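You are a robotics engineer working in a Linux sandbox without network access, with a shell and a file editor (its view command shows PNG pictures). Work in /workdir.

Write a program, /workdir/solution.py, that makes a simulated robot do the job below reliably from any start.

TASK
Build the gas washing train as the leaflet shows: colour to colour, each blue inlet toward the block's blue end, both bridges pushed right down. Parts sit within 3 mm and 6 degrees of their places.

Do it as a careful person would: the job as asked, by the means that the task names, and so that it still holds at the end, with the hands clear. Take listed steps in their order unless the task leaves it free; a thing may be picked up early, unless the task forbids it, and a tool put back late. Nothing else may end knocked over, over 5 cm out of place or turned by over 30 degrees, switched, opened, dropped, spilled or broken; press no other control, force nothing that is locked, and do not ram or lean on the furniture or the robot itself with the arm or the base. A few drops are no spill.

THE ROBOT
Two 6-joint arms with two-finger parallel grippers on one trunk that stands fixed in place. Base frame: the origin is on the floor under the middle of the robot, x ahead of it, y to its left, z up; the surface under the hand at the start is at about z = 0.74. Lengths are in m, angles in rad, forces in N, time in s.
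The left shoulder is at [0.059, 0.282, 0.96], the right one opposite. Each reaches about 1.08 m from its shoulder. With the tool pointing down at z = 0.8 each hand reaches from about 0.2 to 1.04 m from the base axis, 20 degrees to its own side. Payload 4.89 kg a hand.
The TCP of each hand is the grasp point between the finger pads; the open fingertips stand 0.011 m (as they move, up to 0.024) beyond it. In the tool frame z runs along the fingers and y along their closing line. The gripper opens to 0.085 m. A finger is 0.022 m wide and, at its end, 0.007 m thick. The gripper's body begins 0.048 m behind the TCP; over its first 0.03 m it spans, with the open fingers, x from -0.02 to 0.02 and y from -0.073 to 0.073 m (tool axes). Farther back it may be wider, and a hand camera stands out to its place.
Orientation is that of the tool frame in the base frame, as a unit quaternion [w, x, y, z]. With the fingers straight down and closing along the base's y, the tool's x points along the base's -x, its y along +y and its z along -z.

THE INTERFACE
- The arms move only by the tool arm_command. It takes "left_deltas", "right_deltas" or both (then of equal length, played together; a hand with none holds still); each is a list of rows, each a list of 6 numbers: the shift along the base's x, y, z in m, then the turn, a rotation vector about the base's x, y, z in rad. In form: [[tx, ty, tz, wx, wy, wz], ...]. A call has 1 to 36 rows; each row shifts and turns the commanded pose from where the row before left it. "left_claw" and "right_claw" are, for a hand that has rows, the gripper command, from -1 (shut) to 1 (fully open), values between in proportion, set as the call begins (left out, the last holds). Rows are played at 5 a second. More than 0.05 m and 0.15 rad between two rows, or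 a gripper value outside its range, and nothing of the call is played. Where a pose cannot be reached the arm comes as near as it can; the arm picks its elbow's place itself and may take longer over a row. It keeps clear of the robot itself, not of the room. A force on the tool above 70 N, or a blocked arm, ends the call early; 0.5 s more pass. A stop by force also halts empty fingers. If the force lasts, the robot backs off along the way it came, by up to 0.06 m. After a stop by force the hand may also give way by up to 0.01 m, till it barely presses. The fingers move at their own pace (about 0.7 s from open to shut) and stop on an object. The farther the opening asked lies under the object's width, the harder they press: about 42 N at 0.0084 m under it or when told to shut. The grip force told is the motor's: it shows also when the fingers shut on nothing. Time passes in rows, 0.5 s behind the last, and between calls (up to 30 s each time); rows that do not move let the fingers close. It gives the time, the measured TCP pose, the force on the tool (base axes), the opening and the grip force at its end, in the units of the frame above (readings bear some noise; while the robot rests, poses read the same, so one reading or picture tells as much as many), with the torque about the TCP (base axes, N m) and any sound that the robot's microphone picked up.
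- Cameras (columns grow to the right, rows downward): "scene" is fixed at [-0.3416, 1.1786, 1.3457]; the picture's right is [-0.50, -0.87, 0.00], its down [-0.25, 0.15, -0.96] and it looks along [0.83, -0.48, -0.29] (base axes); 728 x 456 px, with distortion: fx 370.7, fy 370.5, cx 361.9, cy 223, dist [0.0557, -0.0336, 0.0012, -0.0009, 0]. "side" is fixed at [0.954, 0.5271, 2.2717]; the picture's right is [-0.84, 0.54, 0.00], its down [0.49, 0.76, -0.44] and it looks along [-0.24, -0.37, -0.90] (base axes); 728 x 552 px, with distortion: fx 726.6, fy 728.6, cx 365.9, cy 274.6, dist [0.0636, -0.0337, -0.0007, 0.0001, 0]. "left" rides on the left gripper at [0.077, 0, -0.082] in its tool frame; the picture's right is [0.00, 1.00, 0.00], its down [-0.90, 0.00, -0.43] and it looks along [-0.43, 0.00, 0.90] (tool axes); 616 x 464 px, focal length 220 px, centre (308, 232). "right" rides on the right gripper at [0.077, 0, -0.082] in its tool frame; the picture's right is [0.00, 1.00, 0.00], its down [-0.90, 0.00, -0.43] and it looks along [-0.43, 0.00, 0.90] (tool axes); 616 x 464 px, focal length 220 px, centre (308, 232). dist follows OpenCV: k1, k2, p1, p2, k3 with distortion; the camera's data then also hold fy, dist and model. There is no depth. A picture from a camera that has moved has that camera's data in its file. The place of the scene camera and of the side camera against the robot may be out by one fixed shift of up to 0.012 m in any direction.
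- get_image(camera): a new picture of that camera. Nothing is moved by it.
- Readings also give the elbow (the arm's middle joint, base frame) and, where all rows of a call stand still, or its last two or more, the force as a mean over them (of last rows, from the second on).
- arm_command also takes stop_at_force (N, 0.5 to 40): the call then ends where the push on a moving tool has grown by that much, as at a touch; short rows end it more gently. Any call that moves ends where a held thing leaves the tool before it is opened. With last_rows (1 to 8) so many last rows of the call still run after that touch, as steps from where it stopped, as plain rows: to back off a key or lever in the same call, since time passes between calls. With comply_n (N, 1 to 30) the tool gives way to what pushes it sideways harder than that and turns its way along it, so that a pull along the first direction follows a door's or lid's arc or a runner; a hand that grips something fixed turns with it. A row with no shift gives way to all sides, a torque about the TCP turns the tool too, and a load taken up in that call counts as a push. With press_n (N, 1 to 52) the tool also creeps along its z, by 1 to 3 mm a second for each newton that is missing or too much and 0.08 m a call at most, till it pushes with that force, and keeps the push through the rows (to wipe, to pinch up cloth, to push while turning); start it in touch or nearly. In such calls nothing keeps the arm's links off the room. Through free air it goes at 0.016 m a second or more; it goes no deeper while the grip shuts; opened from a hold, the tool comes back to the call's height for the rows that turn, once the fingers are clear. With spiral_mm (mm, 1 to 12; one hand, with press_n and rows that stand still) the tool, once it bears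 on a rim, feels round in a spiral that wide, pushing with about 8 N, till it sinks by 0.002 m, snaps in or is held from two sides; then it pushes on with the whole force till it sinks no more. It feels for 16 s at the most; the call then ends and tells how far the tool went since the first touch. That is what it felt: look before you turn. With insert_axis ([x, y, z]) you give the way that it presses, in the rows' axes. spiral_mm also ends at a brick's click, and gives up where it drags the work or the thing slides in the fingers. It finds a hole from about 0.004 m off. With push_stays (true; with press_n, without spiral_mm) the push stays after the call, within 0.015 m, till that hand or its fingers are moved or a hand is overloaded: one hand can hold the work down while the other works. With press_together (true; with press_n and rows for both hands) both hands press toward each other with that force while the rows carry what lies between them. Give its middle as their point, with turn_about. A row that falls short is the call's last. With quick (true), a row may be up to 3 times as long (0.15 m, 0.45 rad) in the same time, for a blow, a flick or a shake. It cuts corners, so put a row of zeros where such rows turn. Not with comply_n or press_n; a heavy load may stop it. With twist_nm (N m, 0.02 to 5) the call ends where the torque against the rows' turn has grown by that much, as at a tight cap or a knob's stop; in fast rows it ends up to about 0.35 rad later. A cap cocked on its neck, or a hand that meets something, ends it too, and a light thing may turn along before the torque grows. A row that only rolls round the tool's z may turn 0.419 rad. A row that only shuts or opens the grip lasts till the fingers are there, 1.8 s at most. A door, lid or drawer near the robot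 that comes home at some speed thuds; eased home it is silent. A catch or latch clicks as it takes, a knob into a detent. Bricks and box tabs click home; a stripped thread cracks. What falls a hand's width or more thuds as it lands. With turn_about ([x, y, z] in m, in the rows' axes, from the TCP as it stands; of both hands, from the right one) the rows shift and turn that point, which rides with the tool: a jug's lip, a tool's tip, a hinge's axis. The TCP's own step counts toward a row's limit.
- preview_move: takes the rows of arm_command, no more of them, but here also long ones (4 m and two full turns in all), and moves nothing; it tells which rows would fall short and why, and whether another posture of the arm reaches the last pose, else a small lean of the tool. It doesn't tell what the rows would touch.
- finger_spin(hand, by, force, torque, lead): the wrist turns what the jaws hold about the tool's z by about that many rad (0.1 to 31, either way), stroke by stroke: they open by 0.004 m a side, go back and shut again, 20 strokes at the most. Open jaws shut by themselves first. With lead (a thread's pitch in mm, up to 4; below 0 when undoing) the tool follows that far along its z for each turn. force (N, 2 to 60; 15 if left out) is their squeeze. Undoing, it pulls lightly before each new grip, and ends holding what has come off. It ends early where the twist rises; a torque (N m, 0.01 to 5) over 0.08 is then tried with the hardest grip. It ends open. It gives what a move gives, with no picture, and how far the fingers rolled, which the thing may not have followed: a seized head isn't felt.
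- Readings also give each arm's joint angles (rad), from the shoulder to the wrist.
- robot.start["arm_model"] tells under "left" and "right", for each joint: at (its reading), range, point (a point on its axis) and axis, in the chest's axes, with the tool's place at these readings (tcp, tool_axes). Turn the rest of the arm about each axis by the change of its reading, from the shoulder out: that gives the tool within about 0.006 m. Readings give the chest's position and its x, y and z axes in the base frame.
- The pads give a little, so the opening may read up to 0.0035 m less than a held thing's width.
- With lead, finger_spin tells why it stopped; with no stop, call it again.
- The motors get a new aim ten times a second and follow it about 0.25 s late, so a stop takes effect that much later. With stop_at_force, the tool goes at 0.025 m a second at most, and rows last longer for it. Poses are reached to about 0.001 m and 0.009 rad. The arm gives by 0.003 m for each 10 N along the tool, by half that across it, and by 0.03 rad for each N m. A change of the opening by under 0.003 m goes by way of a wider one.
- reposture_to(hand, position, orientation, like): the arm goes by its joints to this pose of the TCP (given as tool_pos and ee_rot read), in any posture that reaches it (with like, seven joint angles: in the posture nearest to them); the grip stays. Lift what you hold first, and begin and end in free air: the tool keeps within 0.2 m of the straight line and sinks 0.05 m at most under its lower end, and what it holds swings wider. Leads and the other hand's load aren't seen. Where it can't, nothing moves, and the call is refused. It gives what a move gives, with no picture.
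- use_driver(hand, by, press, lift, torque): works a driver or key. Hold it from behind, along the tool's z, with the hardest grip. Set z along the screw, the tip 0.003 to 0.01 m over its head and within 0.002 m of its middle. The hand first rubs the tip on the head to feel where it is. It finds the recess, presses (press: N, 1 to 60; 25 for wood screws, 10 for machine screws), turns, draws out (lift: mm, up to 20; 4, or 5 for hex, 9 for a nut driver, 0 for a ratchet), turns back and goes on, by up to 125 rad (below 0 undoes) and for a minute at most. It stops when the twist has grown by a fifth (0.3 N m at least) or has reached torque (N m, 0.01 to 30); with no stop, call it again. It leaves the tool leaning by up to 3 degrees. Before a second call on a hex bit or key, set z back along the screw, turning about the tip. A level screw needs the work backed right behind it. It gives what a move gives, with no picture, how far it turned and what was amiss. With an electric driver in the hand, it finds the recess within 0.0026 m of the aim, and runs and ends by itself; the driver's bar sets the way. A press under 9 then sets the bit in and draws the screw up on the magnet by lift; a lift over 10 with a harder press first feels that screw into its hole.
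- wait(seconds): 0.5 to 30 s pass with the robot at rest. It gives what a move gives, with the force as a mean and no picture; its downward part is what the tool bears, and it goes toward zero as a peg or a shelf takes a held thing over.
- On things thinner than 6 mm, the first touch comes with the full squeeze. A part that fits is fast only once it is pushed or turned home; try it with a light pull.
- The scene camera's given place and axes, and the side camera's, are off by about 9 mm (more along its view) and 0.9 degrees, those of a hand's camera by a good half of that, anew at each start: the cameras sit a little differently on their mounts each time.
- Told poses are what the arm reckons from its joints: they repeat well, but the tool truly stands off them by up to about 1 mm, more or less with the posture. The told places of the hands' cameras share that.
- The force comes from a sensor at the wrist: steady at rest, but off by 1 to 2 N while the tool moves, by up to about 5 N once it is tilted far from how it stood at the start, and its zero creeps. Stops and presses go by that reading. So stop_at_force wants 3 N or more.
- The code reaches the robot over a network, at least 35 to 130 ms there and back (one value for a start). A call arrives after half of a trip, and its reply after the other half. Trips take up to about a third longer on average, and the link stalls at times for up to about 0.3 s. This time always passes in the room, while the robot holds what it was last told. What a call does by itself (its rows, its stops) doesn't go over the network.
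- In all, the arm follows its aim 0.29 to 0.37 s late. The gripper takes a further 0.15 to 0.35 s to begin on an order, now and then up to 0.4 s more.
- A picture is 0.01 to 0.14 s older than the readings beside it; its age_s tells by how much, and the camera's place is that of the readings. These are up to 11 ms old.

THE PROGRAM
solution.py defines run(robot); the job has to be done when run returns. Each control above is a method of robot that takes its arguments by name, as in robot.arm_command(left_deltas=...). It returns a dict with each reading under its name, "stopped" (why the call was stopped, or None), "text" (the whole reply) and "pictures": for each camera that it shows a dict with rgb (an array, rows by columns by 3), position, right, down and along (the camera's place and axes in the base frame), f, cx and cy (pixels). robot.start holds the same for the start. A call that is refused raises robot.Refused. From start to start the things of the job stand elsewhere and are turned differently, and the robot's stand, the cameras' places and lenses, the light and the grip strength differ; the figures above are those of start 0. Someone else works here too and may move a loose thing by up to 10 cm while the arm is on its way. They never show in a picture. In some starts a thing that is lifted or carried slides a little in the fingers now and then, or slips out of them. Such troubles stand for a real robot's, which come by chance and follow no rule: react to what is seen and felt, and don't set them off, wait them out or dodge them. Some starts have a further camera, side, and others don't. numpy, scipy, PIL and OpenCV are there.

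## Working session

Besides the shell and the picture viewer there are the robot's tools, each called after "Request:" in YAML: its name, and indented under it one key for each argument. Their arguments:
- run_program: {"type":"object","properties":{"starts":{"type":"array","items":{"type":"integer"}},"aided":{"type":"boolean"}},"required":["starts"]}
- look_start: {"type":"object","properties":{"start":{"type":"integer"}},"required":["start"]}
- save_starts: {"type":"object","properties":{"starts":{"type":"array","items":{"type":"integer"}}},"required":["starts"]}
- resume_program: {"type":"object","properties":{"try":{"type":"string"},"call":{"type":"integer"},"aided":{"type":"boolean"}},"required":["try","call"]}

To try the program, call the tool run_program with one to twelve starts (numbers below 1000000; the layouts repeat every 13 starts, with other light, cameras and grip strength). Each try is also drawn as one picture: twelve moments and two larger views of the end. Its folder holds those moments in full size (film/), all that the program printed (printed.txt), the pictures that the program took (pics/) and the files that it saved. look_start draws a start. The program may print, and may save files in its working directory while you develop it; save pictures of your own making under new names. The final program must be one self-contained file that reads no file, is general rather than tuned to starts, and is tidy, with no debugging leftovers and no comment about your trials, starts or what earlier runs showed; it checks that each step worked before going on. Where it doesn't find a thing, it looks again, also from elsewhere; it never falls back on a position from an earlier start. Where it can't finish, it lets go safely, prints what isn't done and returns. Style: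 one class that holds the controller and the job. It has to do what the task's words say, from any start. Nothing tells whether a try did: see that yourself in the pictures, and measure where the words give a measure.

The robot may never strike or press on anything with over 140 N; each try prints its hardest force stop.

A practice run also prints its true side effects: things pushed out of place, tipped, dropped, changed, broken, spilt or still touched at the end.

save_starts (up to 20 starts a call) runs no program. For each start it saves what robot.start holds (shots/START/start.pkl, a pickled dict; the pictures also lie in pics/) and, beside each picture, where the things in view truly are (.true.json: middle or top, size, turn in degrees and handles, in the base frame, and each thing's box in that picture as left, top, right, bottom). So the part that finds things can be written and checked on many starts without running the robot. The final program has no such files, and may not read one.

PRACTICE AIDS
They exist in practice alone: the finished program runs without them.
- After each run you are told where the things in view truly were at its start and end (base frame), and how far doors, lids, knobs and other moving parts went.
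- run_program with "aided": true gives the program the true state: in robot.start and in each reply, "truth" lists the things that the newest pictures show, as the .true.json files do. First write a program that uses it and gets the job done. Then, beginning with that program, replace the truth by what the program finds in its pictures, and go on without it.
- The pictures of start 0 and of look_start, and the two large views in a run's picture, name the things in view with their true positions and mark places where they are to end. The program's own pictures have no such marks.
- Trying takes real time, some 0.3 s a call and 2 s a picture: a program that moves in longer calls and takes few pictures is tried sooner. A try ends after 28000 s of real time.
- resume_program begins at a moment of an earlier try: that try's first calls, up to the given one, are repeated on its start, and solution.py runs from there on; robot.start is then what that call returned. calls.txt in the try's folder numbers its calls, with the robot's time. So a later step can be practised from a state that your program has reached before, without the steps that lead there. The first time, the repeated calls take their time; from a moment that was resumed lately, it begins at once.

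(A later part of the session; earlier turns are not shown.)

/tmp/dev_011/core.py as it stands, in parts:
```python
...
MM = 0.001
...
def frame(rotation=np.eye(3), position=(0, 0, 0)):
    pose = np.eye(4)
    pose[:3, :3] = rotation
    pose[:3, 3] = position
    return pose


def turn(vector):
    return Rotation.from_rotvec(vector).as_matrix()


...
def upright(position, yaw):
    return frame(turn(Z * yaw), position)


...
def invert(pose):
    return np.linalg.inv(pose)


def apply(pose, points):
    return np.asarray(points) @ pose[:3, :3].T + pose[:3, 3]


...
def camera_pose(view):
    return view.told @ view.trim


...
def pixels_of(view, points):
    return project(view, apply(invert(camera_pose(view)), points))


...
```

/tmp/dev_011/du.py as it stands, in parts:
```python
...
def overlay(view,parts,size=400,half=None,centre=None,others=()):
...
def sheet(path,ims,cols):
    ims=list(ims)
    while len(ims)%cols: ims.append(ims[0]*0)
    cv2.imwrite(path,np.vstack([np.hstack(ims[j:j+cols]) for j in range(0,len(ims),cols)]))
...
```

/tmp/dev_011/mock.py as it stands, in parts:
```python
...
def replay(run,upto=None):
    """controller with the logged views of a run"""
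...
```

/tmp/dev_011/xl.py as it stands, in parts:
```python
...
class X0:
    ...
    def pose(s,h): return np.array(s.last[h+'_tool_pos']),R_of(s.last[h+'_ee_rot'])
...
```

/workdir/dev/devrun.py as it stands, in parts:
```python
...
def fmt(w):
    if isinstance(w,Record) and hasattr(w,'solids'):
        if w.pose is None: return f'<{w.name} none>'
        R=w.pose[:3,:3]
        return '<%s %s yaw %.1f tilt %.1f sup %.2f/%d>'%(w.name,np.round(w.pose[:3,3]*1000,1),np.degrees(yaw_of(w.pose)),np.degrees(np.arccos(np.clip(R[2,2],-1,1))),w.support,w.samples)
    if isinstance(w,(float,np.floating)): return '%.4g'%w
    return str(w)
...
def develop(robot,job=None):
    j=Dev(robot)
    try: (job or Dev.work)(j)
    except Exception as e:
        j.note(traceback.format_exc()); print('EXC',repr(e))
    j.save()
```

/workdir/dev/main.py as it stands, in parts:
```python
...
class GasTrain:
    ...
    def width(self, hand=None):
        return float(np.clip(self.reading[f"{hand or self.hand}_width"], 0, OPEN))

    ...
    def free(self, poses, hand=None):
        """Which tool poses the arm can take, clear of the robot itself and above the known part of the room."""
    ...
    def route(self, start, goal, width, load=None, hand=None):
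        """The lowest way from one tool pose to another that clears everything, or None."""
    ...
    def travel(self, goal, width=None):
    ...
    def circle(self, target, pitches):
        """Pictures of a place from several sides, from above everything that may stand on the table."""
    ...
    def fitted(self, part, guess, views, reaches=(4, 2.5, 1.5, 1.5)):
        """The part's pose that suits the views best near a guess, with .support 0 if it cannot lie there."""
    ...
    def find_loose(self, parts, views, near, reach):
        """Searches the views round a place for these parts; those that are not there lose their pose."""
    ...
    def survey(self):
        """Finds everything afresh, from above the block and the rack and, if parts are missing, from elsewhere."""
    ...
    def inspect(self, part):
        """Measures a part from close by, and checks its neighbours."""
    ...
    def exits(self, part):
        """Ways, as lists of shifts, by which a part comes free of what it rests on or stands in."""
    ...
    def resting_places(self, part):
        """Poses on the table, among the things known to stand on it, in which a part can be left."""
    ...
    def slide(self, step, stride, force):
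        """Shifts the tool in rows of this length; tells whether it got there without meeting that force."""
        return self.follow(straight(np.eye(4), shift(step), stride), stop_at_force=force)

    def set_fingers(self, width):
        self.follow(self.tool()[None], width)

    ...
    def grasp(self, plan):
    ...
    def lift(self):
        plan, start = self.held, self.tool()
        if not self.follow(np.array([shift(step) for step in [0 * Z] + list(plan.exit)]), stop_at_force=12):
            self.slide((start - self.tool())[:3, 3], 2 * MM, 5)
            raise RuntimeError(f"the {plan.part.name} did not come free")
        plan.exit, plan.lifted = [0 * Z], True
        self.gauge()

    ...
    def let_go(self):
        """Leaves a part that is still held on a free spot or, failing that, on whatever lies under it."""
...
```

```bash
cd /workdir; cat > dev/x_drop.py <<'E'

TABLES={0.6569:[(0,20,0),(1,40,0),(2,60,0),(3,20,0),(4,60,0),(5,130,0),(6,60,0),(7,170,0)],
        0.4917:[(0,80,0),(1,110,0),(2,150,0),(3,150,0),(4,100,0),(5,40,0),(6,30,0),(7,110,0)],
        0.5312:[(0,15,30),(1,45,30),(2,70,30),(3,90,0),(4,130,0),(5,170,0),(6,140,0),(7,85,0)],
        0.5305:[(0,30,12),(1,55,12),(2,95,12),(3,55,0),(4,20,0),(5,80,0),(6,200,0),(7,45,0)]}
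def drops(j):
    table=TABLES[round(j.robot.start['right_tool_pos'][0],4)]
    j.survey()
    for i,h,tilt in table:
        part=j.loose[i]
        try:
            j.inspect(part)
            picks=j.picks(part,j.hand,part.handles[:1],j.exits(part)) or j.picks(part,j.hand,part.handles,j.exits(part))
            plan=picks[0]; plan.due=plan.onward=False; plan.tries=0
            j.grasp(plan); j.lift()
            poses,costs=j.resting_places(part)
            spots=np.array([apply(p,part.anchor) for p in poses])
            mid=np.mean(j.table_points,0)
            done=False
            for k in np.argsort(costs+6*np.linalg.norm(spots-mid,axis=1))[:200:5]:
                R=turn(j.tool()[:3,1]*np.radians(tilt))@part.pose[:3,:3]
                goal=frame(R,np.r_[spots[k,:2]-(R@part.anchor)[:2],j.table+h*MM-(part.skin[:,:3]@R[2]).min()])
                tool=goal@invert(plan.grip)
                if j.free(tool[None])[0] and j.route(j.tool(),tool,j.width(),j.held) is not None:
                    j.travel(tool); done=True; break
            if not done: print('no spot',part.name); raise RuntimeError('no spot')
            j.set_fingers(plan.width+0.02); a=[l for l in j.reading['text'].split('\n') if 'heard' in l]
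            j.held=None
            j.reading=j.robot.wait(seconds=3); a+=[l for l in j.reading['text'].split('\n') if 'heard' in l]
            j.slide(Z*0.06,0.005,10)
            part.pose=goal; part.pose[2,3]-=h*MM
            views=j.circle(np.r_[spots[k,:2],j.table],(0.1,0,0.1,0))
            j.find_loose([part],views,spots[k],0.35)
            print('DROP',part.name,h,tilt,a,'spot',np.round(spots[k,:2]*1000),fmt(part),[(t['centre'],t.get('tilt'),{k:v for k,v in t.items() if 'brok' in k or 'state' in k}) for t in j.reading.get('truth',[]) if (part.colour or 'bridge') in t['name'] and part.kind in t['name']],flush=True)
        except RuntimeError as e:
            print('FAILED',part.name,e)
            if j.held: j.let_go()
            j.survey()
def run(robot): develop(robot,drops)
E
python3 dev/build.py dev dev/x_drop.py
```

```text
1845 lines; longest 291
```

Request:
run_program:
  starts: [1,2,3,9]
  aided: true

```text
start 1: the program ran to its end; ended at 592 s after 239 calls; force stops 1, the hardest at 70 N; side effects: none; picture: runs/013_start1/film.png
truly, at the start (base frame, m): bottle block middle [0.565, -0.203, 0.757], turned -37.0 degrees; red banded gas bottle middle [0.838, -0.357, 0.792], turned -111.0 degrees; red bottle head middle [0.65, -0.021, 0.757], turned -24.0 degrees; yellow banded gas bottle middle [0.468, -0.01, 0.792], turned 98.0 degrees; yellow bottle head middle [0.563, 0.056, 0.823], turned -45.0 degrees; green banded gas bottle middle [0.543, -0.033, 0.792], turned 136.0 degrees; green bottle head middle [0.707, 0.121, 0.763], turned 151.0 degrees; glass bridge middle [0.63, 0.012, 0.781], turned 45.0 degrees; glass bridge middle [0.686, 0.069, 0.781], turned 45.0 degrees; head rack middle [0.627,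 0.071, 0.79], turned -45.0 degrees; right hotplate plug middle [0.663, 0.494, 0.786], turned -45.0 degrees; gas train leaflet middle [0.979, -0.043, 0.873], turned -89.0 degrees
truly, at the end (base frame, m): bottle block middle [0.565, -0.203, 0.757], turned -37.0 degrees; red banded gas bottle middle [0.751, -0.08, 0.792], turned -112.0 degrees; red bottle head middle [0.641, -0.116, 0.757], turned -25.0 degrees; yellow banded gas bottle middle [0.83, -0.229, 0.761], turned 47.0 degrees; yellow bottle head middle [0.754, -0.026, 0.757], turned 59.0 degrees; green banded gas bottle middle [0.966, -0.362, 0.761], turned -136.0 degrees; green bottle head middle [0.579, -0.031, 0.757], turned 146.0 degrees; glass bridge middle [0.776, -0.175, 0.747], turned 40.0 degrees; glass bridge middle [0.854, -0.096, 0.747], turned 80.0 degrees; gas train leaflet middle [0.979, -0.043, 0.873], turned -89.0 degrees
DROP red bottle 20 0 [] spot [751. -78.] <red bottle [751.4 -78.7 739.9] yaw 0.3 tilt 0.0 sup 0.00/0> [([0.75, -0.079, 0.792], 0, {}), ([0.65, -0.021, 0.757], 90, {})]
DROP yellow bottle 40 0 [] spot [ 786. -183.] <yellow bottle none> [([0.785, -0.184, 0.792], 0, {}), ([0.563, 0.056, 0.823], 0, {})]
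FAILED green bottle the arm did not arrive
DROP red head 20 0 [] spot [ 646. -113.] <red head [ 641.1 -119.7  756.7] yaw -25.1 tilt 90.1 sup 0.00/0> [([0.641, -0.116, 0.757], 90, {})]
DROP yellow head 60 0 [] spot [716.  -8.] <yellow head [769.1 -35.  757.3] yaw 58.7 tilt 90.0 sup 0.00/0> [([0.754, -0.026, 0.757], 90, {})]
DROP green head 130 0 ['heard: thud'] spot [541. -43.] <green head [570.4 -44.1 757.3] yaw 145.8 tilt 92.2 sup 0.00/0> [([0.579, -0.031, 0.757], 92, {})]
DROP bridge 60 0 [] spot [ 716. -148.] <bridge [ 877.4 -101.2  751.3] yaw -100.2 tilt 98.9 sup 0.00/0> [([0.63, 0.012, 0.781], 0, {}), ([0.854, -0.096, 0.747], 99, {})]
DROP bridge 170 0 ['heard: thud'] spot [ 716. -148.] <bridge [ 762.6 -158.4  751.4] yaw -139.8 tilt 100.7 sup 0.00/0> [([0.776, -0.175, 0.747], 99, {}), ([0.854, -0.096, 0.747], 99, {})]
real time 760 s, cpu 70 s

start 2: the program ran to its end; ended at 470 s after 190 calls; force stops 0; side effects: none; picture: runs/013_start2/film.png
truly, at the start (base frame, m): bottle block middle [0.651, -0.186, 0.757], turned -39.0 degrees; red banded gas bottle middle [0.627, -0.306, 0.792], turned 87.0 degrees; red bottle head middle [0.782, 0.149, 0.757], turned -131.0 degrees; yellow banded gas bottle middle [0.492, -0.027, 0.792], turned 62.0 degrees; yellow bottle head middle [0.557, 0.059, 0.823], turned -49.0 degrees; green banded gas bottle middle [0.462, -0.151, 0.792], turned -165.0 degrees; green bottle head middle [0.475, -0.103, 0.754], turned 96.0 degrees; glass bridge middle [0.621, 0.011, 0.781], turned 41.0 degrees; glass bridge middle [0.685, 0.09, 0.775], turned -154.0 degrees; head rack middle [0.622, 0.07, 0.79], turned -49.0 degrees; right hotplate plug middle [0.663, 0.494, 0.786], turned -45.0 degrees
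truly, at the end (base frame, m): bottle block middle [0.651, -0.186, 0.757], turned -39.0 degrees; red banded gas bottle middle [0.704, -0.06, 0.792], turned 76.0 degrees; red bottle head middle [0.821, -0.245, 0.757], turned 179.0 degrees; yellow banded gas bottle middle [0.745, 0.012, 0.792], turned 68.0 degrees; yellow bottle head middle [0.714, -0.092, 0.767], turned 113.0 degrees; green banded gas bottle middle [0.764, -0.112, 0.76], turned -175.0 degrees; green bottle head middle [0.743, -0.143, 0.781], turned -174.0 degrees; glass bridge middle [0.546, -0.081, 0.747], turned 67.0 degrees; glass bridge middle [0.686, 0.085, 0.759], turned 141.0 degrees; head rack middle [0.622, 0.07, 0.79], turned -48.0 degrees; gas train leaflet middle [0.928, -0.063, 0.873], turned -82.0 degrees
DROP red bottle 80 0 [] spot [706. -60.] <red bottle [704.9 -60.2 740.1] yaw -0.1 tilt 0.0 sup 0.00/0> [([0.706, -0.06, 0.792], 0, {}), ([0.782, 0.149, 0.757], 80, {})]
DROP yellow bottle 110 0 ['heard: thud'] spot [741.  10.] <yellow bottle none> [([0.742, 0.01, 0.792], 0, {}), ([0.557, 0.059, 0.823], 0, {})]
DROP green bottle 150 0 [] spot [741.  10.] <green bottle none> [([0.741, 0.01, 0.897], 0, {}), ([0.475, -0.103, 0.754], 84, {})]
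DROP red head 150 0 ['heard: thud'] spot [ 776. -130.] <red head [ 819.4 -247.5  756.3] yaw 179.6 tilt 90.3 sup 0.00/0> [([0.821, -0.245, 0.757], 90, {})]
DROP yellow head 100 0 [] spot [776. -95.] <yellow head [702.1 -95.6 763. ] yaw 114.1 tilt 110.7 sup 0.00/0> [([0.718, -0.091, 0.768], 111, {})]
DROP green head 40 0 [] spot [ 776. -130.] <green head [ 755.5 -145.8  790.3] yaw -174.6 tilt 59.8 sup 0.00/0> [([0.743, -0.143, 0.781], 60, {})]
DROP bridge 30 0 [] spot [531. -60.] <bridge [541.4 -79.3 752.1] yaw -112.6 tilt 105.1 sup 0.00/0> [([0.546, -0.081, 0.747], 99, {}), ([0.685, 0.09, 0.775], 0, {})]
DROP bridge 110 0 [] spot [741.  10.] <bridge [670.5  67.6 763.1] yaw -39.1 tilt 99.5 sup 0.00/0> [([0.546, -0.081, 0.747], 99, {}), ([0.686, 0.085, 0.759], 99, {})]
real time 611 s, cpu 48 s

start 3: the program ran to its end; ended at 296 s after 112 calls; force stops 0; side effects: train head yellow is still touched; picture: runs/013_start3/film.png
truly, at the start (base frame, m): bottle block middle [0.582, -0.17, 0.757], turned 155.0 degrees; red banded gas bottle middle [0.796, -0.284, 0.792], turned -167.0 degrees; red bottle head middle [0.653, 0.126, 0.843], turned -45.0 degrees; yellow banded gas bottle middle [0.668, 0.218, 0.792], turned 31.0 degrees; yellow bottle head middle [0.466, 0.019, 0.755], turned -105.0 degrees; green banded gas bottle middle [0.441, -0.033, 0.792], turned -75.0 degrees; green bottle head middle [0.707, 0.205, 0.754], turned 3.0 degrees; glass bridge middle [0.629, 0.01, 0.775], turned 46.0 degrees; glass bridge middle [0.697, 0.059, 0.781], turned 45.0 degrees; right hotplate plug middle [0.663, 0.494, 0.786], turned -45.0 degrees; head rack middle [0.638, 0.062, 0.79], turned -45.0 degrees; red wash bottle cap middle [0.765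, 0.737, 1.046], turned -87.0 degrees; ethanol wash bottle middle [0.762, 0.705, 0.99], turned -87.0 degrees; coil spring middle [0.702, 0.731, 0.915], turned -133.0 degrees
truly, at the end (base frame, m): bottle block middle [0.582, -0.17, 0.757], turned 155.0 degrees; red banded gas bottle middle [0.76, -0.043, 0.76], turned 120.0 degrees; red bottle head middle [0.704, -0.088, 0.757], turned -137.0 degrees; yellow banded gas bottle middle [0.579, -0.019, 0.773], turned -19.0 degrees; yellow bottle head middle [0.466, 0.02, 0.865], turned -105.0 degrees; green banded gas bottle middle [0.759, -0.161, 0.76], turned 100.0 degrees; green bottle head middle [0.707, 0.205, 0.754], turned 3.0 degrees; glass bridge middle [0.632, 0.01, 0.776], turned 45.0 degrees; glass bridge middle [0.697, 0.059, 0.781], turned 45.0 degrees; head rack middle [0.638, 0.062, 0.79], turned -45.0 degrees
DROP red bottle 15 30 [] spot [723. -75.] <red bottle [808.   -7.6 758.8] yaw -48.0 tilt 88.4 sup 0.00/0> [([0.754, -0.049, 0.761], 90, {}), ([0.653, 0.126, 0.843], 0, {})]
DROP yellow bottle 45 30 [] spot [548. -40.] <yellow bottle [546.5 -59.5 759.3] yaw -29.9 tilt 74.0 sup 0.00/0> [([0.579, -0.019, 0.773], 74, {}), ([0.466, 0.019, 0.755], 82, {})]
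DROP green bottle 70 30 [] spot [ 688. -110.] <green bottle [ 705.8 -172.3  762.1] yaw 178.7 tilt 91.2 sup 0.00/0> [([0.758, -0.16, 0.761], 90, {}), ([0.707, 0.205, 0.754], 84, {})]
DROP red head 90 0 [] spot [653. -75.] <red head [701.9 -86.4 756.8] yaw -137.0 tilt 90.2 sup 0.00/0> [([0.704, -0.088, 0.757], 90, {})]
EXC ValueError('operands could not be broadcast together with shapes (0,) (3,) ')
real time 391 s, cpu 36 s

start 9: the program ran to its end; ended at 222 s after 84 calls; force stops 0; side effects: none; picture: runs/013_start9/film.png
truly, at the start (base frame, m): bottle block middle [0.646, -0.121, 0.757], turned -90.0 degrees; red banded gas bottle middle [0.669, -0.422, 0.792], turned 145.0 degrees; red bottle head middle [0.87, 0.089, 0.757], turned 90.0 degrees; yellow banded gas bottle middle [0.555, 0.016, 0.792], turned -138.0 degrees; yellow bottle head middle [0.736, 0.04, 0.823], turned -88.0 degrees; green banded gas bottle middle [0.533, -0.22, 0.792], turned -177.0 degrees; green bottle head middle [0.792, 0.042, 0.823], turned -88.0 degrees; glass bridge middle [0.756, -0.038, 0.781], turned 2.0 degrees; glass bridge middle [0.889, -0.015, 0.77], turned -132.0 degrees; head rack middle [0.794, 0.007, 0.79], turned -88.0 degrees
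truly, at the end (base frame, m): bottle block middle [0.646, -0.121, 0.757], turned -90.0 degrees; red banded gas bottle middle [0.762, -0.103, 0.76], turned -131.0 degrees; red bottle head middle [0.87, 0.089, 0.757], turned 90.0 degrees; yellow banded gas bottle middle [0.698, -0.305, 0.761], turned -47.0 degrees; yellow bottle head middle [0.736, 0.04, 0.823], turned -88.0 degrees; green banded gas bottle middle [0.823, -0.309, 0.76], turned -31.0 degrees; green bottle head middle [0.792, 0.042, 0.823], turned -88.0 degrees; glass bridge middle [0.756, -0.038, 0.781], turned 2.0 degrees; glass bridge middle [0.889, -0.015, 0.77], turned -132.0 degrees; head rack middle [0.794, 0.007, 0.79], turned -88.0 degrees; right hotplate plug middle [1.118, 0.28, 0.786], turned -90.0 degrees; gas train leaflet middle [0.951, -0.315, 0.873], turned -121.0 degrees
DROP red bottle 30 12 [] spot [ 779. -176.] <red bottle [ 803.  -138.   761.2] yaw 50.1 tilt 90.5 sup 0.00/0> [([0.762, -0.103, 0.76], 90, {}), ([0.87, 0.089, 0.757], 90, {})]
DROP yellow bottle 55 12 [] spot [ 779. -246.] <yellow bottle [ 659.8 -343.4  764.1] yaw -54.9 tilt 92.1 sup 0.00/0> [([0.713, -0.3, 0.761], 90, {}), ([0.736, 0.04, 0.823], 0, {})]
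DROP green bottle 95 12 ['heard: thud'] spot [ 814. -211.] <green bottle none> [([0.823, -0.309, 0.76], 90, {}), ([0.792, 0.042, 0.823], 0, {})]
EXC IndexError('list index out of range')
real time 299 s, cpu 35 s
```

```bash
cd /workdir; grep -n "found\|SETBACK\|did not\|70" runs/013_start1/notes.txt | sed -n 1,40p | cut -c1-170; echo; grep -n "found" runs/013_start2/notes.txt | cut -c1-140 | sed -n 9,20p;  grep -n "found" runs/013_start9/notes.txt | cut -c1-140 | sed -n 9,20p; cat dev/mock.py; cat dev/t17.py
```

```text
6:[20 p11 t42] found <red bottle [ 837.3 -358.   740. ] yaw 0.0 tilt 0.0 sup 0.86/356>
7:[20 p11 t42] found <yellow bottle [470.7 -10.5 739.9] yaw 0.0 tilt 0.0 sup 0.69/330>
8:[20 p11 t42] found <green bottle [543.6 -32.3 739.9] yaw 0.0 tilt 0.0 sup 0.83/249>
9:[20 p11 t42] found <red head [650.5 -24.7 757.2] yaw -23.6 tilt 88.9 sup 0.80/606>
10:[20 p11 t42] found <yellow head [564.9  55.5 840.3] yaw -45.2 tilt 0.1 sup 0.74/611>
11:[20 p11 t42] found <green head [695.7 111.1 767.8] yaw 152.5 tilt 71.9 sup 0.76/490>
12:[20 p11 t42] found <bridge [631.8  11.7 758.6] yaw -135.5 tilt 1.7 sup 0.98/242>
13:[20 p11 t42] found <bridge [688.3  68.  758.4] yaw -135.8 tilt 0.4 sup 0.93/267>
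18:[39 p18 t111] found <red bottle [751.4 -78.7 739.9] yaw 0.3 tilt 0.0 sup 0.79/150>
23:[58 p25 t163] found <yellow bottle none>
29:[68 p28 t192]   move 21 None [0.79, -0.1877, 0.9027] F [-1.1, 0.4, 5.5] w 0.0448 stopped in row 5 (right hand): the force on the tool passed its limit at 70 N (the rea
30:[70 p28 t193]   move 56 3 [0.7904, -0.1872, 0.9027] F [-0.8, -0.1, 1.2] w 0.0448 stopped in row 3 F ['stops so far: 1, the hardest at 70 N']
31:[71 p28 t194]   move 1 None [0.7908, -0.1882, 0.9025] F [0.3, -0.1, -0.4] w 0.0544  ['stops so far: 1, the hardest at 70 N']
32:[72 p28 t198]   move 17 8 [0.7888, -0.1903, 0.9778] F [0.0, 0.0, -0.3] w 0.0544  ['stops so far: 1, the hardest at 70 N']
33:[73 p28 t203]   move 17 None [0.6661, -0.2631, 1.06] F [0.3, -0.3, -0.4] w 0.0851  ['stops so far: 1, the hardest at 70 N']
34:[75 p29 t207]   move 15 None [0.534, -0.2756, 1.0599] F [0.4, -0.4, -0.7] w 0.0851  ['stops so far: 1, the hardest at 70 N']
35:[77 p30 t211]   move 15 None [0.4599, -0.1668, 1.0599] F [-0.1, -0.5, -0.1] w 0.0851  ['stops so far: 1, the hardest at 70 N']
36:[79 p31 t215]   move 15 None [0.5851, -0.1281, 1.06] F [-0.6, -0.6, -0.2] w 0.0851  ['stops so far: 1, the hardest at 70 N']
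38:[80 p32 t215] standing <rack [629.4  71.1 739.9] yaw -44.8 tilt 0.0 sup 0.97/706>
39:[81 p32 t220]   move 11 None [0.6213, 0.1716, 1.0596] F [-0.3, -0.3, -0.4] w 0.0851  ['stops so far: 1, the hardest at 70 N']
40:[83 p33 t224]   move 15 None [0.5287, 0.0729, 1.0607] F [-0.3, -0.1, -0.8] w 0.0851  ['stops so far: 1, the hardest at 70 N']
41:[85 p34 t228]   move 15 None [0.6175, -0.0283, 1.0592] F [-0.3, -0.4, -0.2] w 0.0851  ['stops so far: 1, the hardest at 70 N']
42:[87 p35 t232]   move 15 None [0.7269, 0.0488, 1.0599] F [-0.1, -0.2, 0.4] w 0.0851  ['stops so far: 1, the hardest at 70 N']
45:[88 p36 t232] found <red bottle [751.5 -79.7 739.8] yaw 0.0 tilt 0.0 sup 0.88/275>
46:[88 p36 t232] found <yellow bottle [ 783.6 -184.9  740.1] yaw -0.0 tilt 0.0 sup 0.69/293>
47:[88 p36 t232] found <green bottle none>
48:[88 p36 t232] found <red head [650.8 -24.6 757.3] yaw -23.1 tilt 88.6 sup 0.82/597>
49:[88 p36 t232] found <yellow head [565.3  55.7 840.5] yaw -45.3 tilt 0.6 sup 0.74/591>
50:[88 p36 t232] found <green head [695.9 111.  768.1] yaw 151.6 tilt 72.5 sup 0.75/526>
51:[88 p36 t232] found <bridge [688.1  67.8 758.9] yaw -136.0 tilt 0.9 sup 0.92/274>
52:[88 p36 t232] found <bridge [631.8  11.8 758.6] yaw -135.0 tilt 0.4 sup 0.92/259>
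53:[89 p36 t248]   move 7 None [0.6536, -0.0634, 1.0598] F [0.1, 0.0, -0.2] w 0.0851  ['stops so far: 1, the hardest at 70 N']
54:[91 p37 t251]   move 15 None [0.5305, -0.1105, 1.0597] F [-0.3, 0.3, -0.3] w 0.0851  ['stops so far: 1, the hardest at 70 N']
55:[93 p38 t255]   move 15 None [0.4296, -0.0259, 1.0602] F [0.1, -0.5, -0.5] w 0.0851  ['stops so far: 1, the hardest at 70 N']
56:[95 p39 t259]   move 15 None [0.5396, 0.0455, 1.06] F [-0.7, -1.4, 0.4] w 0.0851  ['stops so far: 1, the hardest at 70 N']
57:[96 p40 t259] found <green bottle none>
58:[97 p40 t263]   move 10 None [0.8032, -0.0385, 1.0602] F [-0.3, -0.5, -0.3] w 0.0851  ['stops so far: 1, the hardest at 70 N']
59:[99 p41 t268]   move 16 None [0.6877, -0.0341, 1.0604] F [0.4, -0.3, -0.1] w 0.0851  ['stops so far: 1, the hardest at 70 N']
60:[101 p42 t272]   move 15 None [0.7677, -0.1386, 1.0598] F [-0.5, -0.4, -0.1] w 0.0851  ['stops so far: 1, the hardest at 70 N']
61:[103 p43 t275]   move 15 None [0.8525, -0.0958, 1.0596] F [-0.5, 0.5, -0.7] w 0.0851  ['stops so far: 1, the hardest at 70 N']

18:[39 p18 t109] found <red bottle [704.9 -60.2 740.1] yaw -0.1 tilt 0.0 sup 0.92/145>
24:[58 p25 t160] found <yellow bottle none>
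29:[77 p32 t212] found <green bottle none>
35:[98 p40 t262] found <red head [ 819.4 -247.5  756.3] yaw 179.6 tilt 90.3 sup 0.94/297>
40:[119 p48 t316] found <yellow head [702.1 -95.6 763. ] yaw 114.1 tilt 110.7 sup 0.86/263>
45:[140 p56 t368] found <green head [ 755.5 -145.8  790.3] yaw -174.6 tilt 59.8 sup 0.87/314>
50:[161 p64 t418] found <bridge [541.4 -79.3 752.1] yaw -112.6 tilt 105.1 sup 1.00/139>
55:[182 p72 t470] found <bridge [670.5  67.6 763.1] yaw -39.1 tilt 99.5 sup 1.00/149>
18:[39 p18 t112] found <red bottle [ 803.  -138.   761.2] yaw 50.1 tilt 90.5 sup 0.91/228>
23:[58 p25 t164] found <yellow bottle [ 659.8 -343.4  764.1] yaw -54.9 tilt 92.1 sup 0.92/232>
29:[77 p32 t215] found <green bottle none>
import sys,pickle; sys.path.insert(0,'/workdir/dev')
from devrun import *
class Mock:
    def __init__(s,start):
        s.start=pickle.load(open(f'/workdir/shots/{start}/start.pkl','rb')); s.r=dict(s.start)
    def arm_command(s,**k):
        for h in HANDS:
            if h+'_deltas' in k:
                w,x,y,z=s.r[h+'_ee_rot']; R=Rotation.from_quat([x,y,z,w]); p=np.array(s.r[h+'_tool_pos'])
                for row in k[h+'_deltas']:
                    assert np.linalg.norm(row[:3])<.05 and np.linalg.norm(row[3:])<.15,row
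                    p=p+row[:3]; R=Rotation.from_rotvec(row[3:])*R
                x,y,z,w=R.as_quat(); s.r=dict(s.r); s.r[h+'_ee_rot']=[w,x,y,z]; s.r[h+'_tool_pos']=list(p)
                s.r['time_s']+=len(k[h+'_deltas'])*.2+.5
                if h+'_claw' in k: s.r[h+'_width']=(k[h+'_claw']+1)/2*OPEN
        s.r['stopped']=None; s.r['text']='time'; return s.r
    def get_image(s,camera): return {'pictures':s.start['pictures']}
def replay(run,upto=None):
    """controller with the logged views of a run"""
    D=pickle.load(open(f'/workdir/runs/{run}/log.pkl','rb'))
    m=Mock.__new__(Mock); m.start=D['start']; m.r=dict(D['start']); j=Dev(m); j.D=D
    for h in HANDS: j.trims[h][:]=D['trims'][h]
    j.table=D['table']; j.all=list(j.views)
    for e in D['log'][2:upto]:
        j.reading=m.r=e['reading']; j.hand=e['hand']; j.calibrated.add(e['hand']); j.all.append(j.view_of(e['hand'],e['picture']))
    j.views=j.all[-16:]
    for p,q in zip(j.everything(),D['poses'] if upto is None or upto>=len(D['log']) else D['log'][upto]['poses']): p.pose=q
    return j
CENTRE={'bottle':52.5,'bridge':23,'red head':3.5,'yellow head':-16.5,'green head':-16.5}
def against(part,pose,T):
    """distance (mm) from the nearest true thing of that name, tilt difference"""
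    c=apply(pose,[0,0,CENTRE.get(part.name,CENTRE.get(part.kind))*MM])
    C=[t for t in T if t['name'].split()[-1]==part.kind and (part.colour or 'glass') in t['name'] and 'wash' not in t['name']]
    t=min(C,key=lambda t:np.linalg.norm(c-t['centre']))
    return 1000*np.linalg.norm(c-t['centre']),np.degrees(np.arccos(np.clip(pose[2,2],-1,1)))-t['tilt']
def centre_error(part,pose,T):
    c=apply(pose,[0,0,CENTRE.get(part.name,CENTRE.get(part.kind))*MM])
    C=[t for t in T if t['name'].split()[-1]==part.kind and (part.colour or 'glass') in t['name'] and 'wash' not in t['name']]
    if not C: return None
    t=min(C,key=lambda t:np.linalg.norm(c-t['centre']))
    return 1000*(c-t['centre']),t
def moments(run):
    """yields (index, entry, controller set to that moment, view)"""
    j=replay(run,2)
    for i,e in enumerate(j.D['log']):
        if i<2: continue
        j.reading=j.robot.r=e['reading']; j.hand=e['hand']; j.calibrated.add(e['hand'])
        for p,q in zip(j.everything(),e['poses']): p.pose=q
        j.held=e['held'] and Record(**{**e['held'],'part':j.everything()[e['held']['part']]})
        j.robot.get_image=lambda camera,e=e:{'pictures':{camera:e['picture']}}
        j.log=[]
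        yield i,e,j
import sys; sys.path.insert(0,'dev')
from mock import *
from du import overlay,sheet
j=replay('012_start0'); g=j.bottles[2]; c=apply(g.pose,g.anchor)
ims=[]
for i in (80,81,82,91):
    v=j.all[i]; ims.append(overlay(v,[g],size=400,half=55,centre=c))
b=j.bottles[0]
for i in (17,20):
    v=j.all[i]; ims.append(overlay(v,[b],size=400,half=70 if i==17 else 50,centre=apply(b.pose,b.anchor)))
sheet('v/a.png',ims,3)
```

```bash
cd /workdir; cat dev/du.py; cat > dev/t18.py <<'E'
import sys; sys.path.insert(0,'dev')
from mock import *
from du import overlay,sheet
j=replay('013_start1',26); b=j.bottles[1]; b.pose=upright((0.785,-0.184,0.74),0)
ims=[]
for i in (22,23,24,25):
    v=j.all[i]; ims.append(overlay(v,[],size=400,half=45,centre=apply(b.pose,b.anchor)))
t=j.fitted(b,b.pose,j.all[22:26]); print(fmt(t))
for i in (22,23,24,25):
    v=j.all[i]; ims.append(overlay(v,[t],size=400,half=45,centre=apply(b.pose,b.anchor)))
sheet('v/a.png',ims,4)
E
python3 dev/t18.py
```

```text
# dev utilities
import pickle,cv2,numpy as np,sys
from core import *
from xl import R_of
np.set_printoptions(precision=4,suppress=True,linewidth=170)
def mkview(h,st,p,trim,gains=None):
    if gains is None: gains=white_gains(p['rgb'])
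    image=p['rgb'].astype('f4')*gains
    C=np.c_[p['right'],p['down'],p['along']]; C=Rotation.from_matrix(C).as_matrix()
    dark=(cv2.blur(p['rgb'].max(2),(3,3))<50).astype('u1'); dark[:260]=0
    dark=cv2.morphologyEx(dark,cv2.MORPH_OPEN,np.ones((7,7),'u1'))
    op=1-cv2.dilate(dark,np.ones((25,25),'u1')); op[:4]=op[-4:]=0; op[:,:4]=op[:,-4:]=0
    return Record(hand=h,told=frame(C,p['position']),trim=trim,image=image,maps=tone_maps(image),open=op.astype('f4'),focal=p['f'],centre=np.array([p['cx']-.5,p['cy']-.5]),
      tool=frame(R_of(st[h+'_ee_rot']),st[h+'_tool_pos']),width=st[h+'_width'])
def loadviews(run,trims):
    L=pickle.load(open(f'/workdir/runs/{run}/log.pkl','rb'))
    g={}
    for h,st,r in L: g.setdefault(h,[]).append(white_gains(r['pictures'][h]['rgb']))
    return [mkview(h,st,r['pictures'][h],trims[h],np.median(g[h],0)) for h,st,r in L]
def mkpart(solids,marks,pose,slack=None):
    return Record(solids=solids,marks=marks,pose=pose,basis=np.eye(4),slack=np.array(slack if slack is not None else [FREE]*6,float))
def overlay(view,parts,size=400,half=None,centre=None,others=()):
    G=[g for p in parts for g in outlines(p,view,[o for o in list(parts)+list(others) if o is not p])]
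    if centre is None:
        px=np.vstack([g[2] for g in G]) if G else pixels_of(view,parts[0].pose[None,:3,3])
        c=(px.min(0)+px.max(0))/2; half=half or max(px.max(0)-px.min(0))/2+12
    else: c=pixels_of(view,np.array(centre))
    k=size/2/half
    M=np.array([[k,0,size/2-k*c[0]],[0,k,size/2-k*c[1]]])
    im=cv2.warpAffine(np.clip(view.image[...,::-1],0,255).astype('u1'),M,(size,size),flags=cv2.INTER_CUBIC)
    for tone,P,px,n in G:
        for q in px: cv2.circle(im,tuple(np.int32(((q-c)*k+size/2)*16)),14,(255,0,255) if tone!='red' else (0,255,0),-1,cv2.LINE_AA,4)
    return im
def sheet(path,ims,cols):
    ims=list(ims)
    while len(ims)%cols: ims.append(ims[0]*0)
    cv2.imwrite(path,np.vstack([np.hstack(ims[j:j+cols]) for j in range(0,len(ims),cols)]))
def residuals(part,views,others=()):
    out={}
    for v in views:
        for k,(tone,P,px,n) in enumerate(outlines(part,v,list(others))):
            m,s=find_edges(v,tone,px,n,2)
            out.setdefault(tone,[]).extend(m[s>.3])
    return {t:(round(float(np.median(m)),2),round(float(np.median(np.abs(m))),2),len(m)) for t,m in out.items() if len(m)}
def shape_fit(build,params,pose,views,others=(),fixed=(),iters=6,slack=None):
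    """alternate: joint GN over pose and shape parameters (mm)."""
    params=dict(params); names=[k for k in params if k not in fixed]
    for it in range(iters):
        part=build(params); part.pose=pose
        if slack is not None: part.slack=np.array(slack,float)
        reach=3 if it<2 else 1.5
        refine([part],views,others,reaches=(reach,)); pose=part.pose
        rows=[];ms=[];ws=[]
        var=[]
        for k in names:
            q=dict(params); q[k]+=0.02; p2=build(q); p2.pose=pose; var.append(p2)
        for j in range(6):
            p2=build(params); e=np.zeros(6); e[j]=2e-5 if j<3 else 4e-4; p2.pose=pose@twist(e); var.append(p2)
        from scipy.spatial import cKDTree
        for v in views:
            G=outlines(part,v,list(others))
            if not G: continue
            px=np.vstack([g[2] for g in G]); n=np.vstack([g[3] for g in G])
            E=[find_edges(v,g[0],g[2],g[3],reach) for g in G]
            J=[]
            for p2 in var:
                G2=outlines(p2,v,list(others)); px2=np.vstack([g[2] for g in G2]); n2=np.vstack([g[3] for g in G2])
                d,i=cKDTree(np.c_[px2,n2]).query(np.c_[px,n])
                J.append(np.where(d<0.3,np.sum((px2[i]-px)*n,1),0)/0.02)
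            rows.append(np.array(J).T); ms.append(np.concatenate([e[0] for e in E])); ws.append(ramp(np.concatenate([e[1] for e in E]),.12,.45))
        J=np.vstack(rows); m=np.concatenate(ms); w=np.concatenate(ws); s=np.zeros(J.shape[1])
        reg=np.ones(len(s))*.5
        if slack is not None: reg[-6:]=[.5 if a>1e-4 else 1e9 for a in slack]
        for sc in (1.5,1,.6,.5):
            r=w/(1+((m-J@s)/sc)**2)**2
            H=J.T@(J*r[:,None])+np.diag(reg); s=np.linalg.solve(H,J.T@(r*m))
        for k,d in zip(names,s): params[k]+=d
        pose=pose@twist(s[-6:]*np.r_[[1e-3]*3,[.02]*3])
    sd=np.sqrt(np.diag(np.linalg.inv(H)))*.5
    print({k:'%.2f±%.2f'%(params[k],d) for k,d in zip(names,sd)},'pos',pose[:3,3],'sup %.2f'%part.support)
    part=build(params); part.pose=pose
    return params,part
<yellow bottle [ 785.5 -183.8  740. ] yaw -0.0 tilt 0.0 sup 0.30/130>
```

View /workdir/v/a.png

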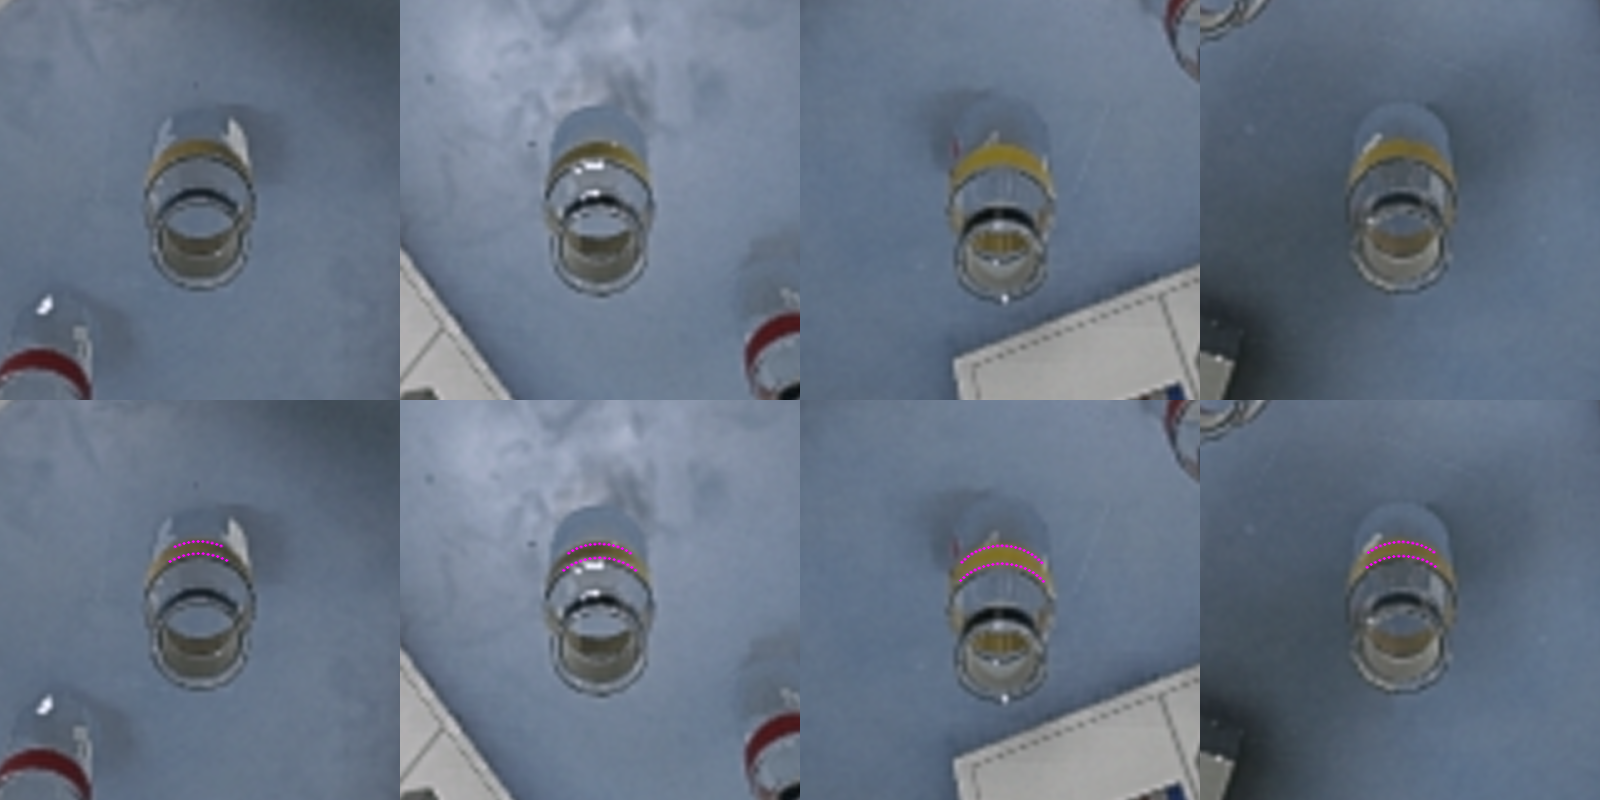

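```bash
cd /workdir; cat > dev/t18.py <<'E'
import sys; sys.path.insert(0,'dev')
from mock import *
from du import overlay,sheet
ims=[]
for run,idx,c in (('013_start9',(29,30,31,32),(0.823,-0.309,0.76)),('013_start9',(15,16,17,18),(0.762,-0.103,0.76)),('013_start3',(15,16,17,18),(0.754,-0.049,0.76))):
    j=replay(run)
    for i in idx: ims.append(overlay(j.all[i],[],size=380,half=55,centre=c))
sheet('v/a.png',ims,4)
E
python3 dev/t18.py
```

```text
(no output)
```

View /workdir/v/a.png

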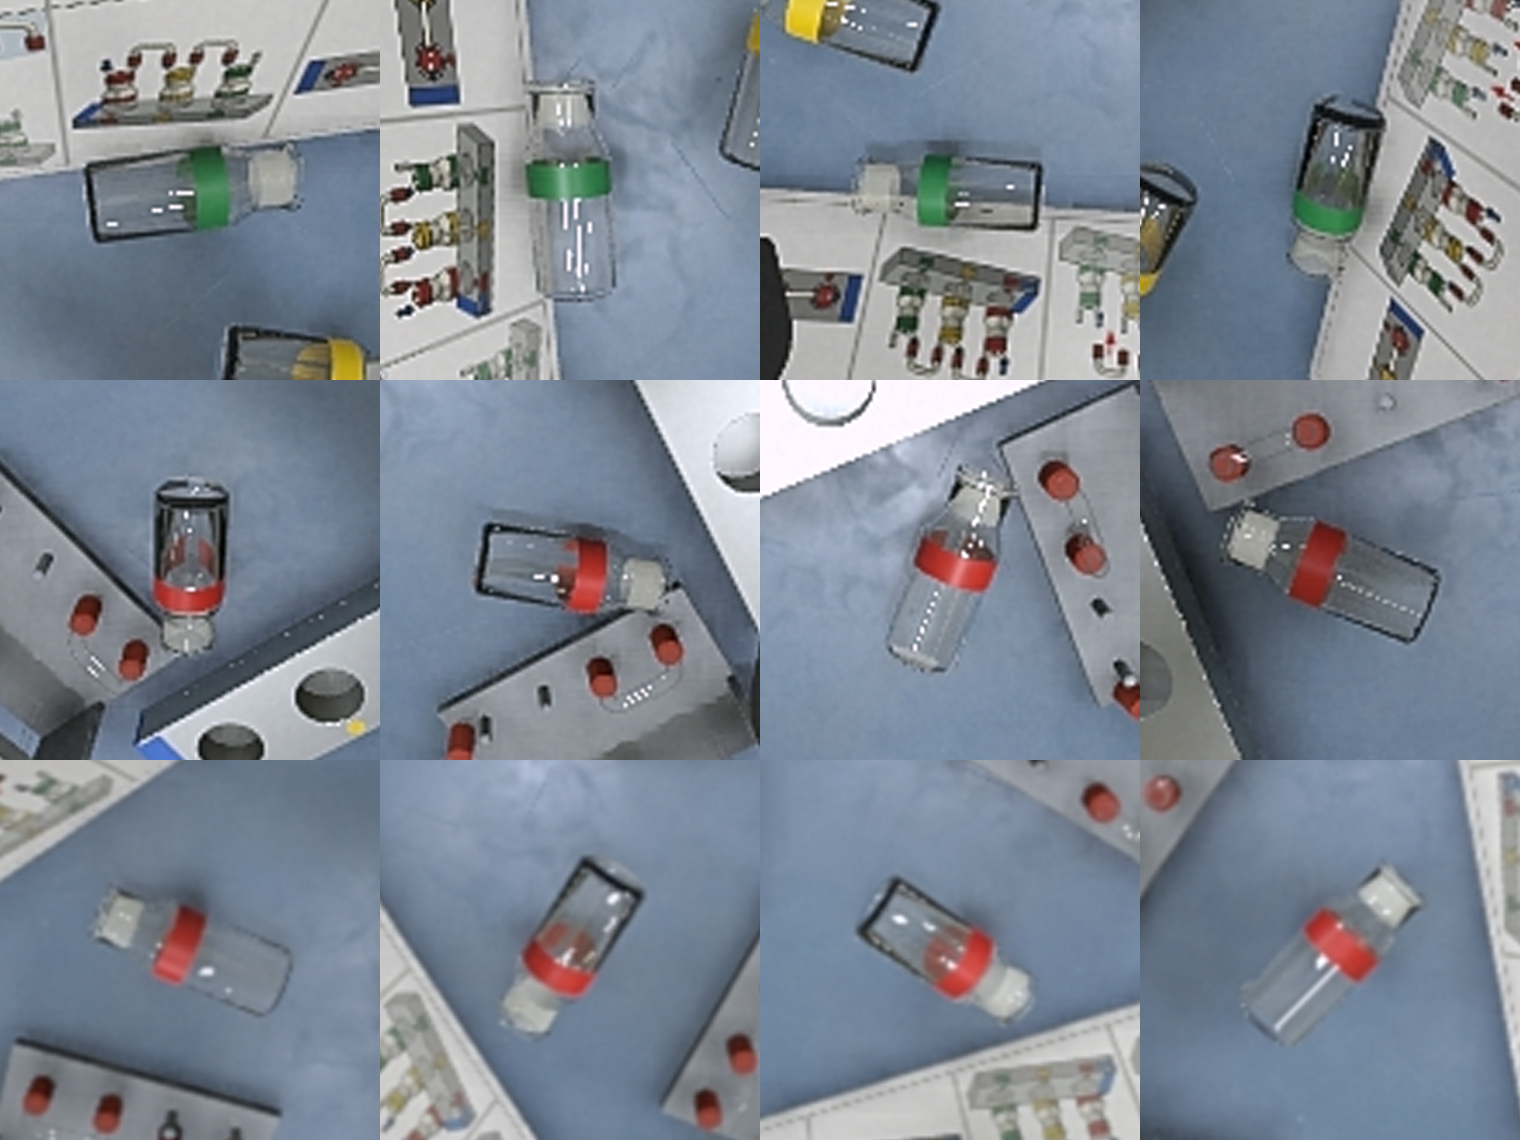

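```bash
cd /workdir; ls runs | tr '\n' ' '; cat > dev/t19.py <<'E'
# builds /tmp/bottles.pkl: (run,index,colour,true pose,known poses) for standing bottles
import sys,glob,os; sys.path.insert(0,'dev')
from mock import *
out=[]
for run in sorted(os.listdir('runs')):
    if run[:3]<'008' or not os.path.exists(f'runs/{run}/log.pkl'): continue
    try: j=replay(run)
    except Exception as e: print(run,repr(e)); continue
    n=0
    for i,e in enumerate(j.D['log']):
        if i<7 or not e.get('calibrated'): continue
        for k,b in enumerate(j.bottles):
            T=[t for t in e['reading'].get('truth',[]) if t['name']==f'{b.colour} banded gas bottle']
            if not T or T[0].get('tilt',0)>1 or (e['held'] and e['held']['part']==3+k) or not 0.79<T[0]['centre'][2]<0.803: continue
            if i%3 and i>30 : continue
            pose=upright(np.array(T[0]['centre'])-Z*0.0522,0)
            v=j.all[i]; c=pixels_of(v,apply(pose,b.anchor))
            if not(20<c[0]<596 and 20<c[1]<444) or np.linalg.norm(camera_pose(v)[:3,3]-pose[:3,3])>0.6: continue
            out.append((run,i,k,pose)); n+=1
    print(run,n,np.median(j.all[3].image[100:250].reshape(-1,3),0),end='; ')
pickle.dump(out,open('/tmp/bottles.pkl','wb'))
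E
python3 dev/t19.py
```

```text
003_start4 004_start5 005_start17 006_start4 007_start0 007_start1 007_start10 007_start11 007_start2 007_start3 007_start4 007_start5 007_start6 007_start7 007_start8 007_start9 008_start7 009_start10 009_start7 010_start10 011_start0 011_start12 011_start2 011_start7 012_start0 012_start1 012_start2 012_start3 013_start1 013_start2 013_start3 013_start9 008_start7 88 [102.4 113.9 132.6]; 009_start10 125 [ 90.1 100.4 110.5]; 009_start7 67 [102.4 113.9 132.6]; 010_start10 0 [115.1 115.3 109.4]; 011_start0 131 [107.9 116.9 126.1]; 011_start12 137 [101.4 110.  126.2]; 011_start2 82 [128.6 138.  149.4]; 011_start7 148 [102.4 113.9 131.6]; 012_start0 102 [108.  115.8 126.1]; 012_start1 134 [ 99.1 111.4 128.5]; 012_start2 109 [128.6 138.  149.4]; 012_start3 105 [123.6 136.2 149.9]; 013_start1 80 [100.1 111.4 128.5]; 013_start2 76 [128.6 138.  148.4]; 013_start3 26 [123.6 136.2 149.9]; 013_start9 27 [111.4 130.  152. ]; 
```

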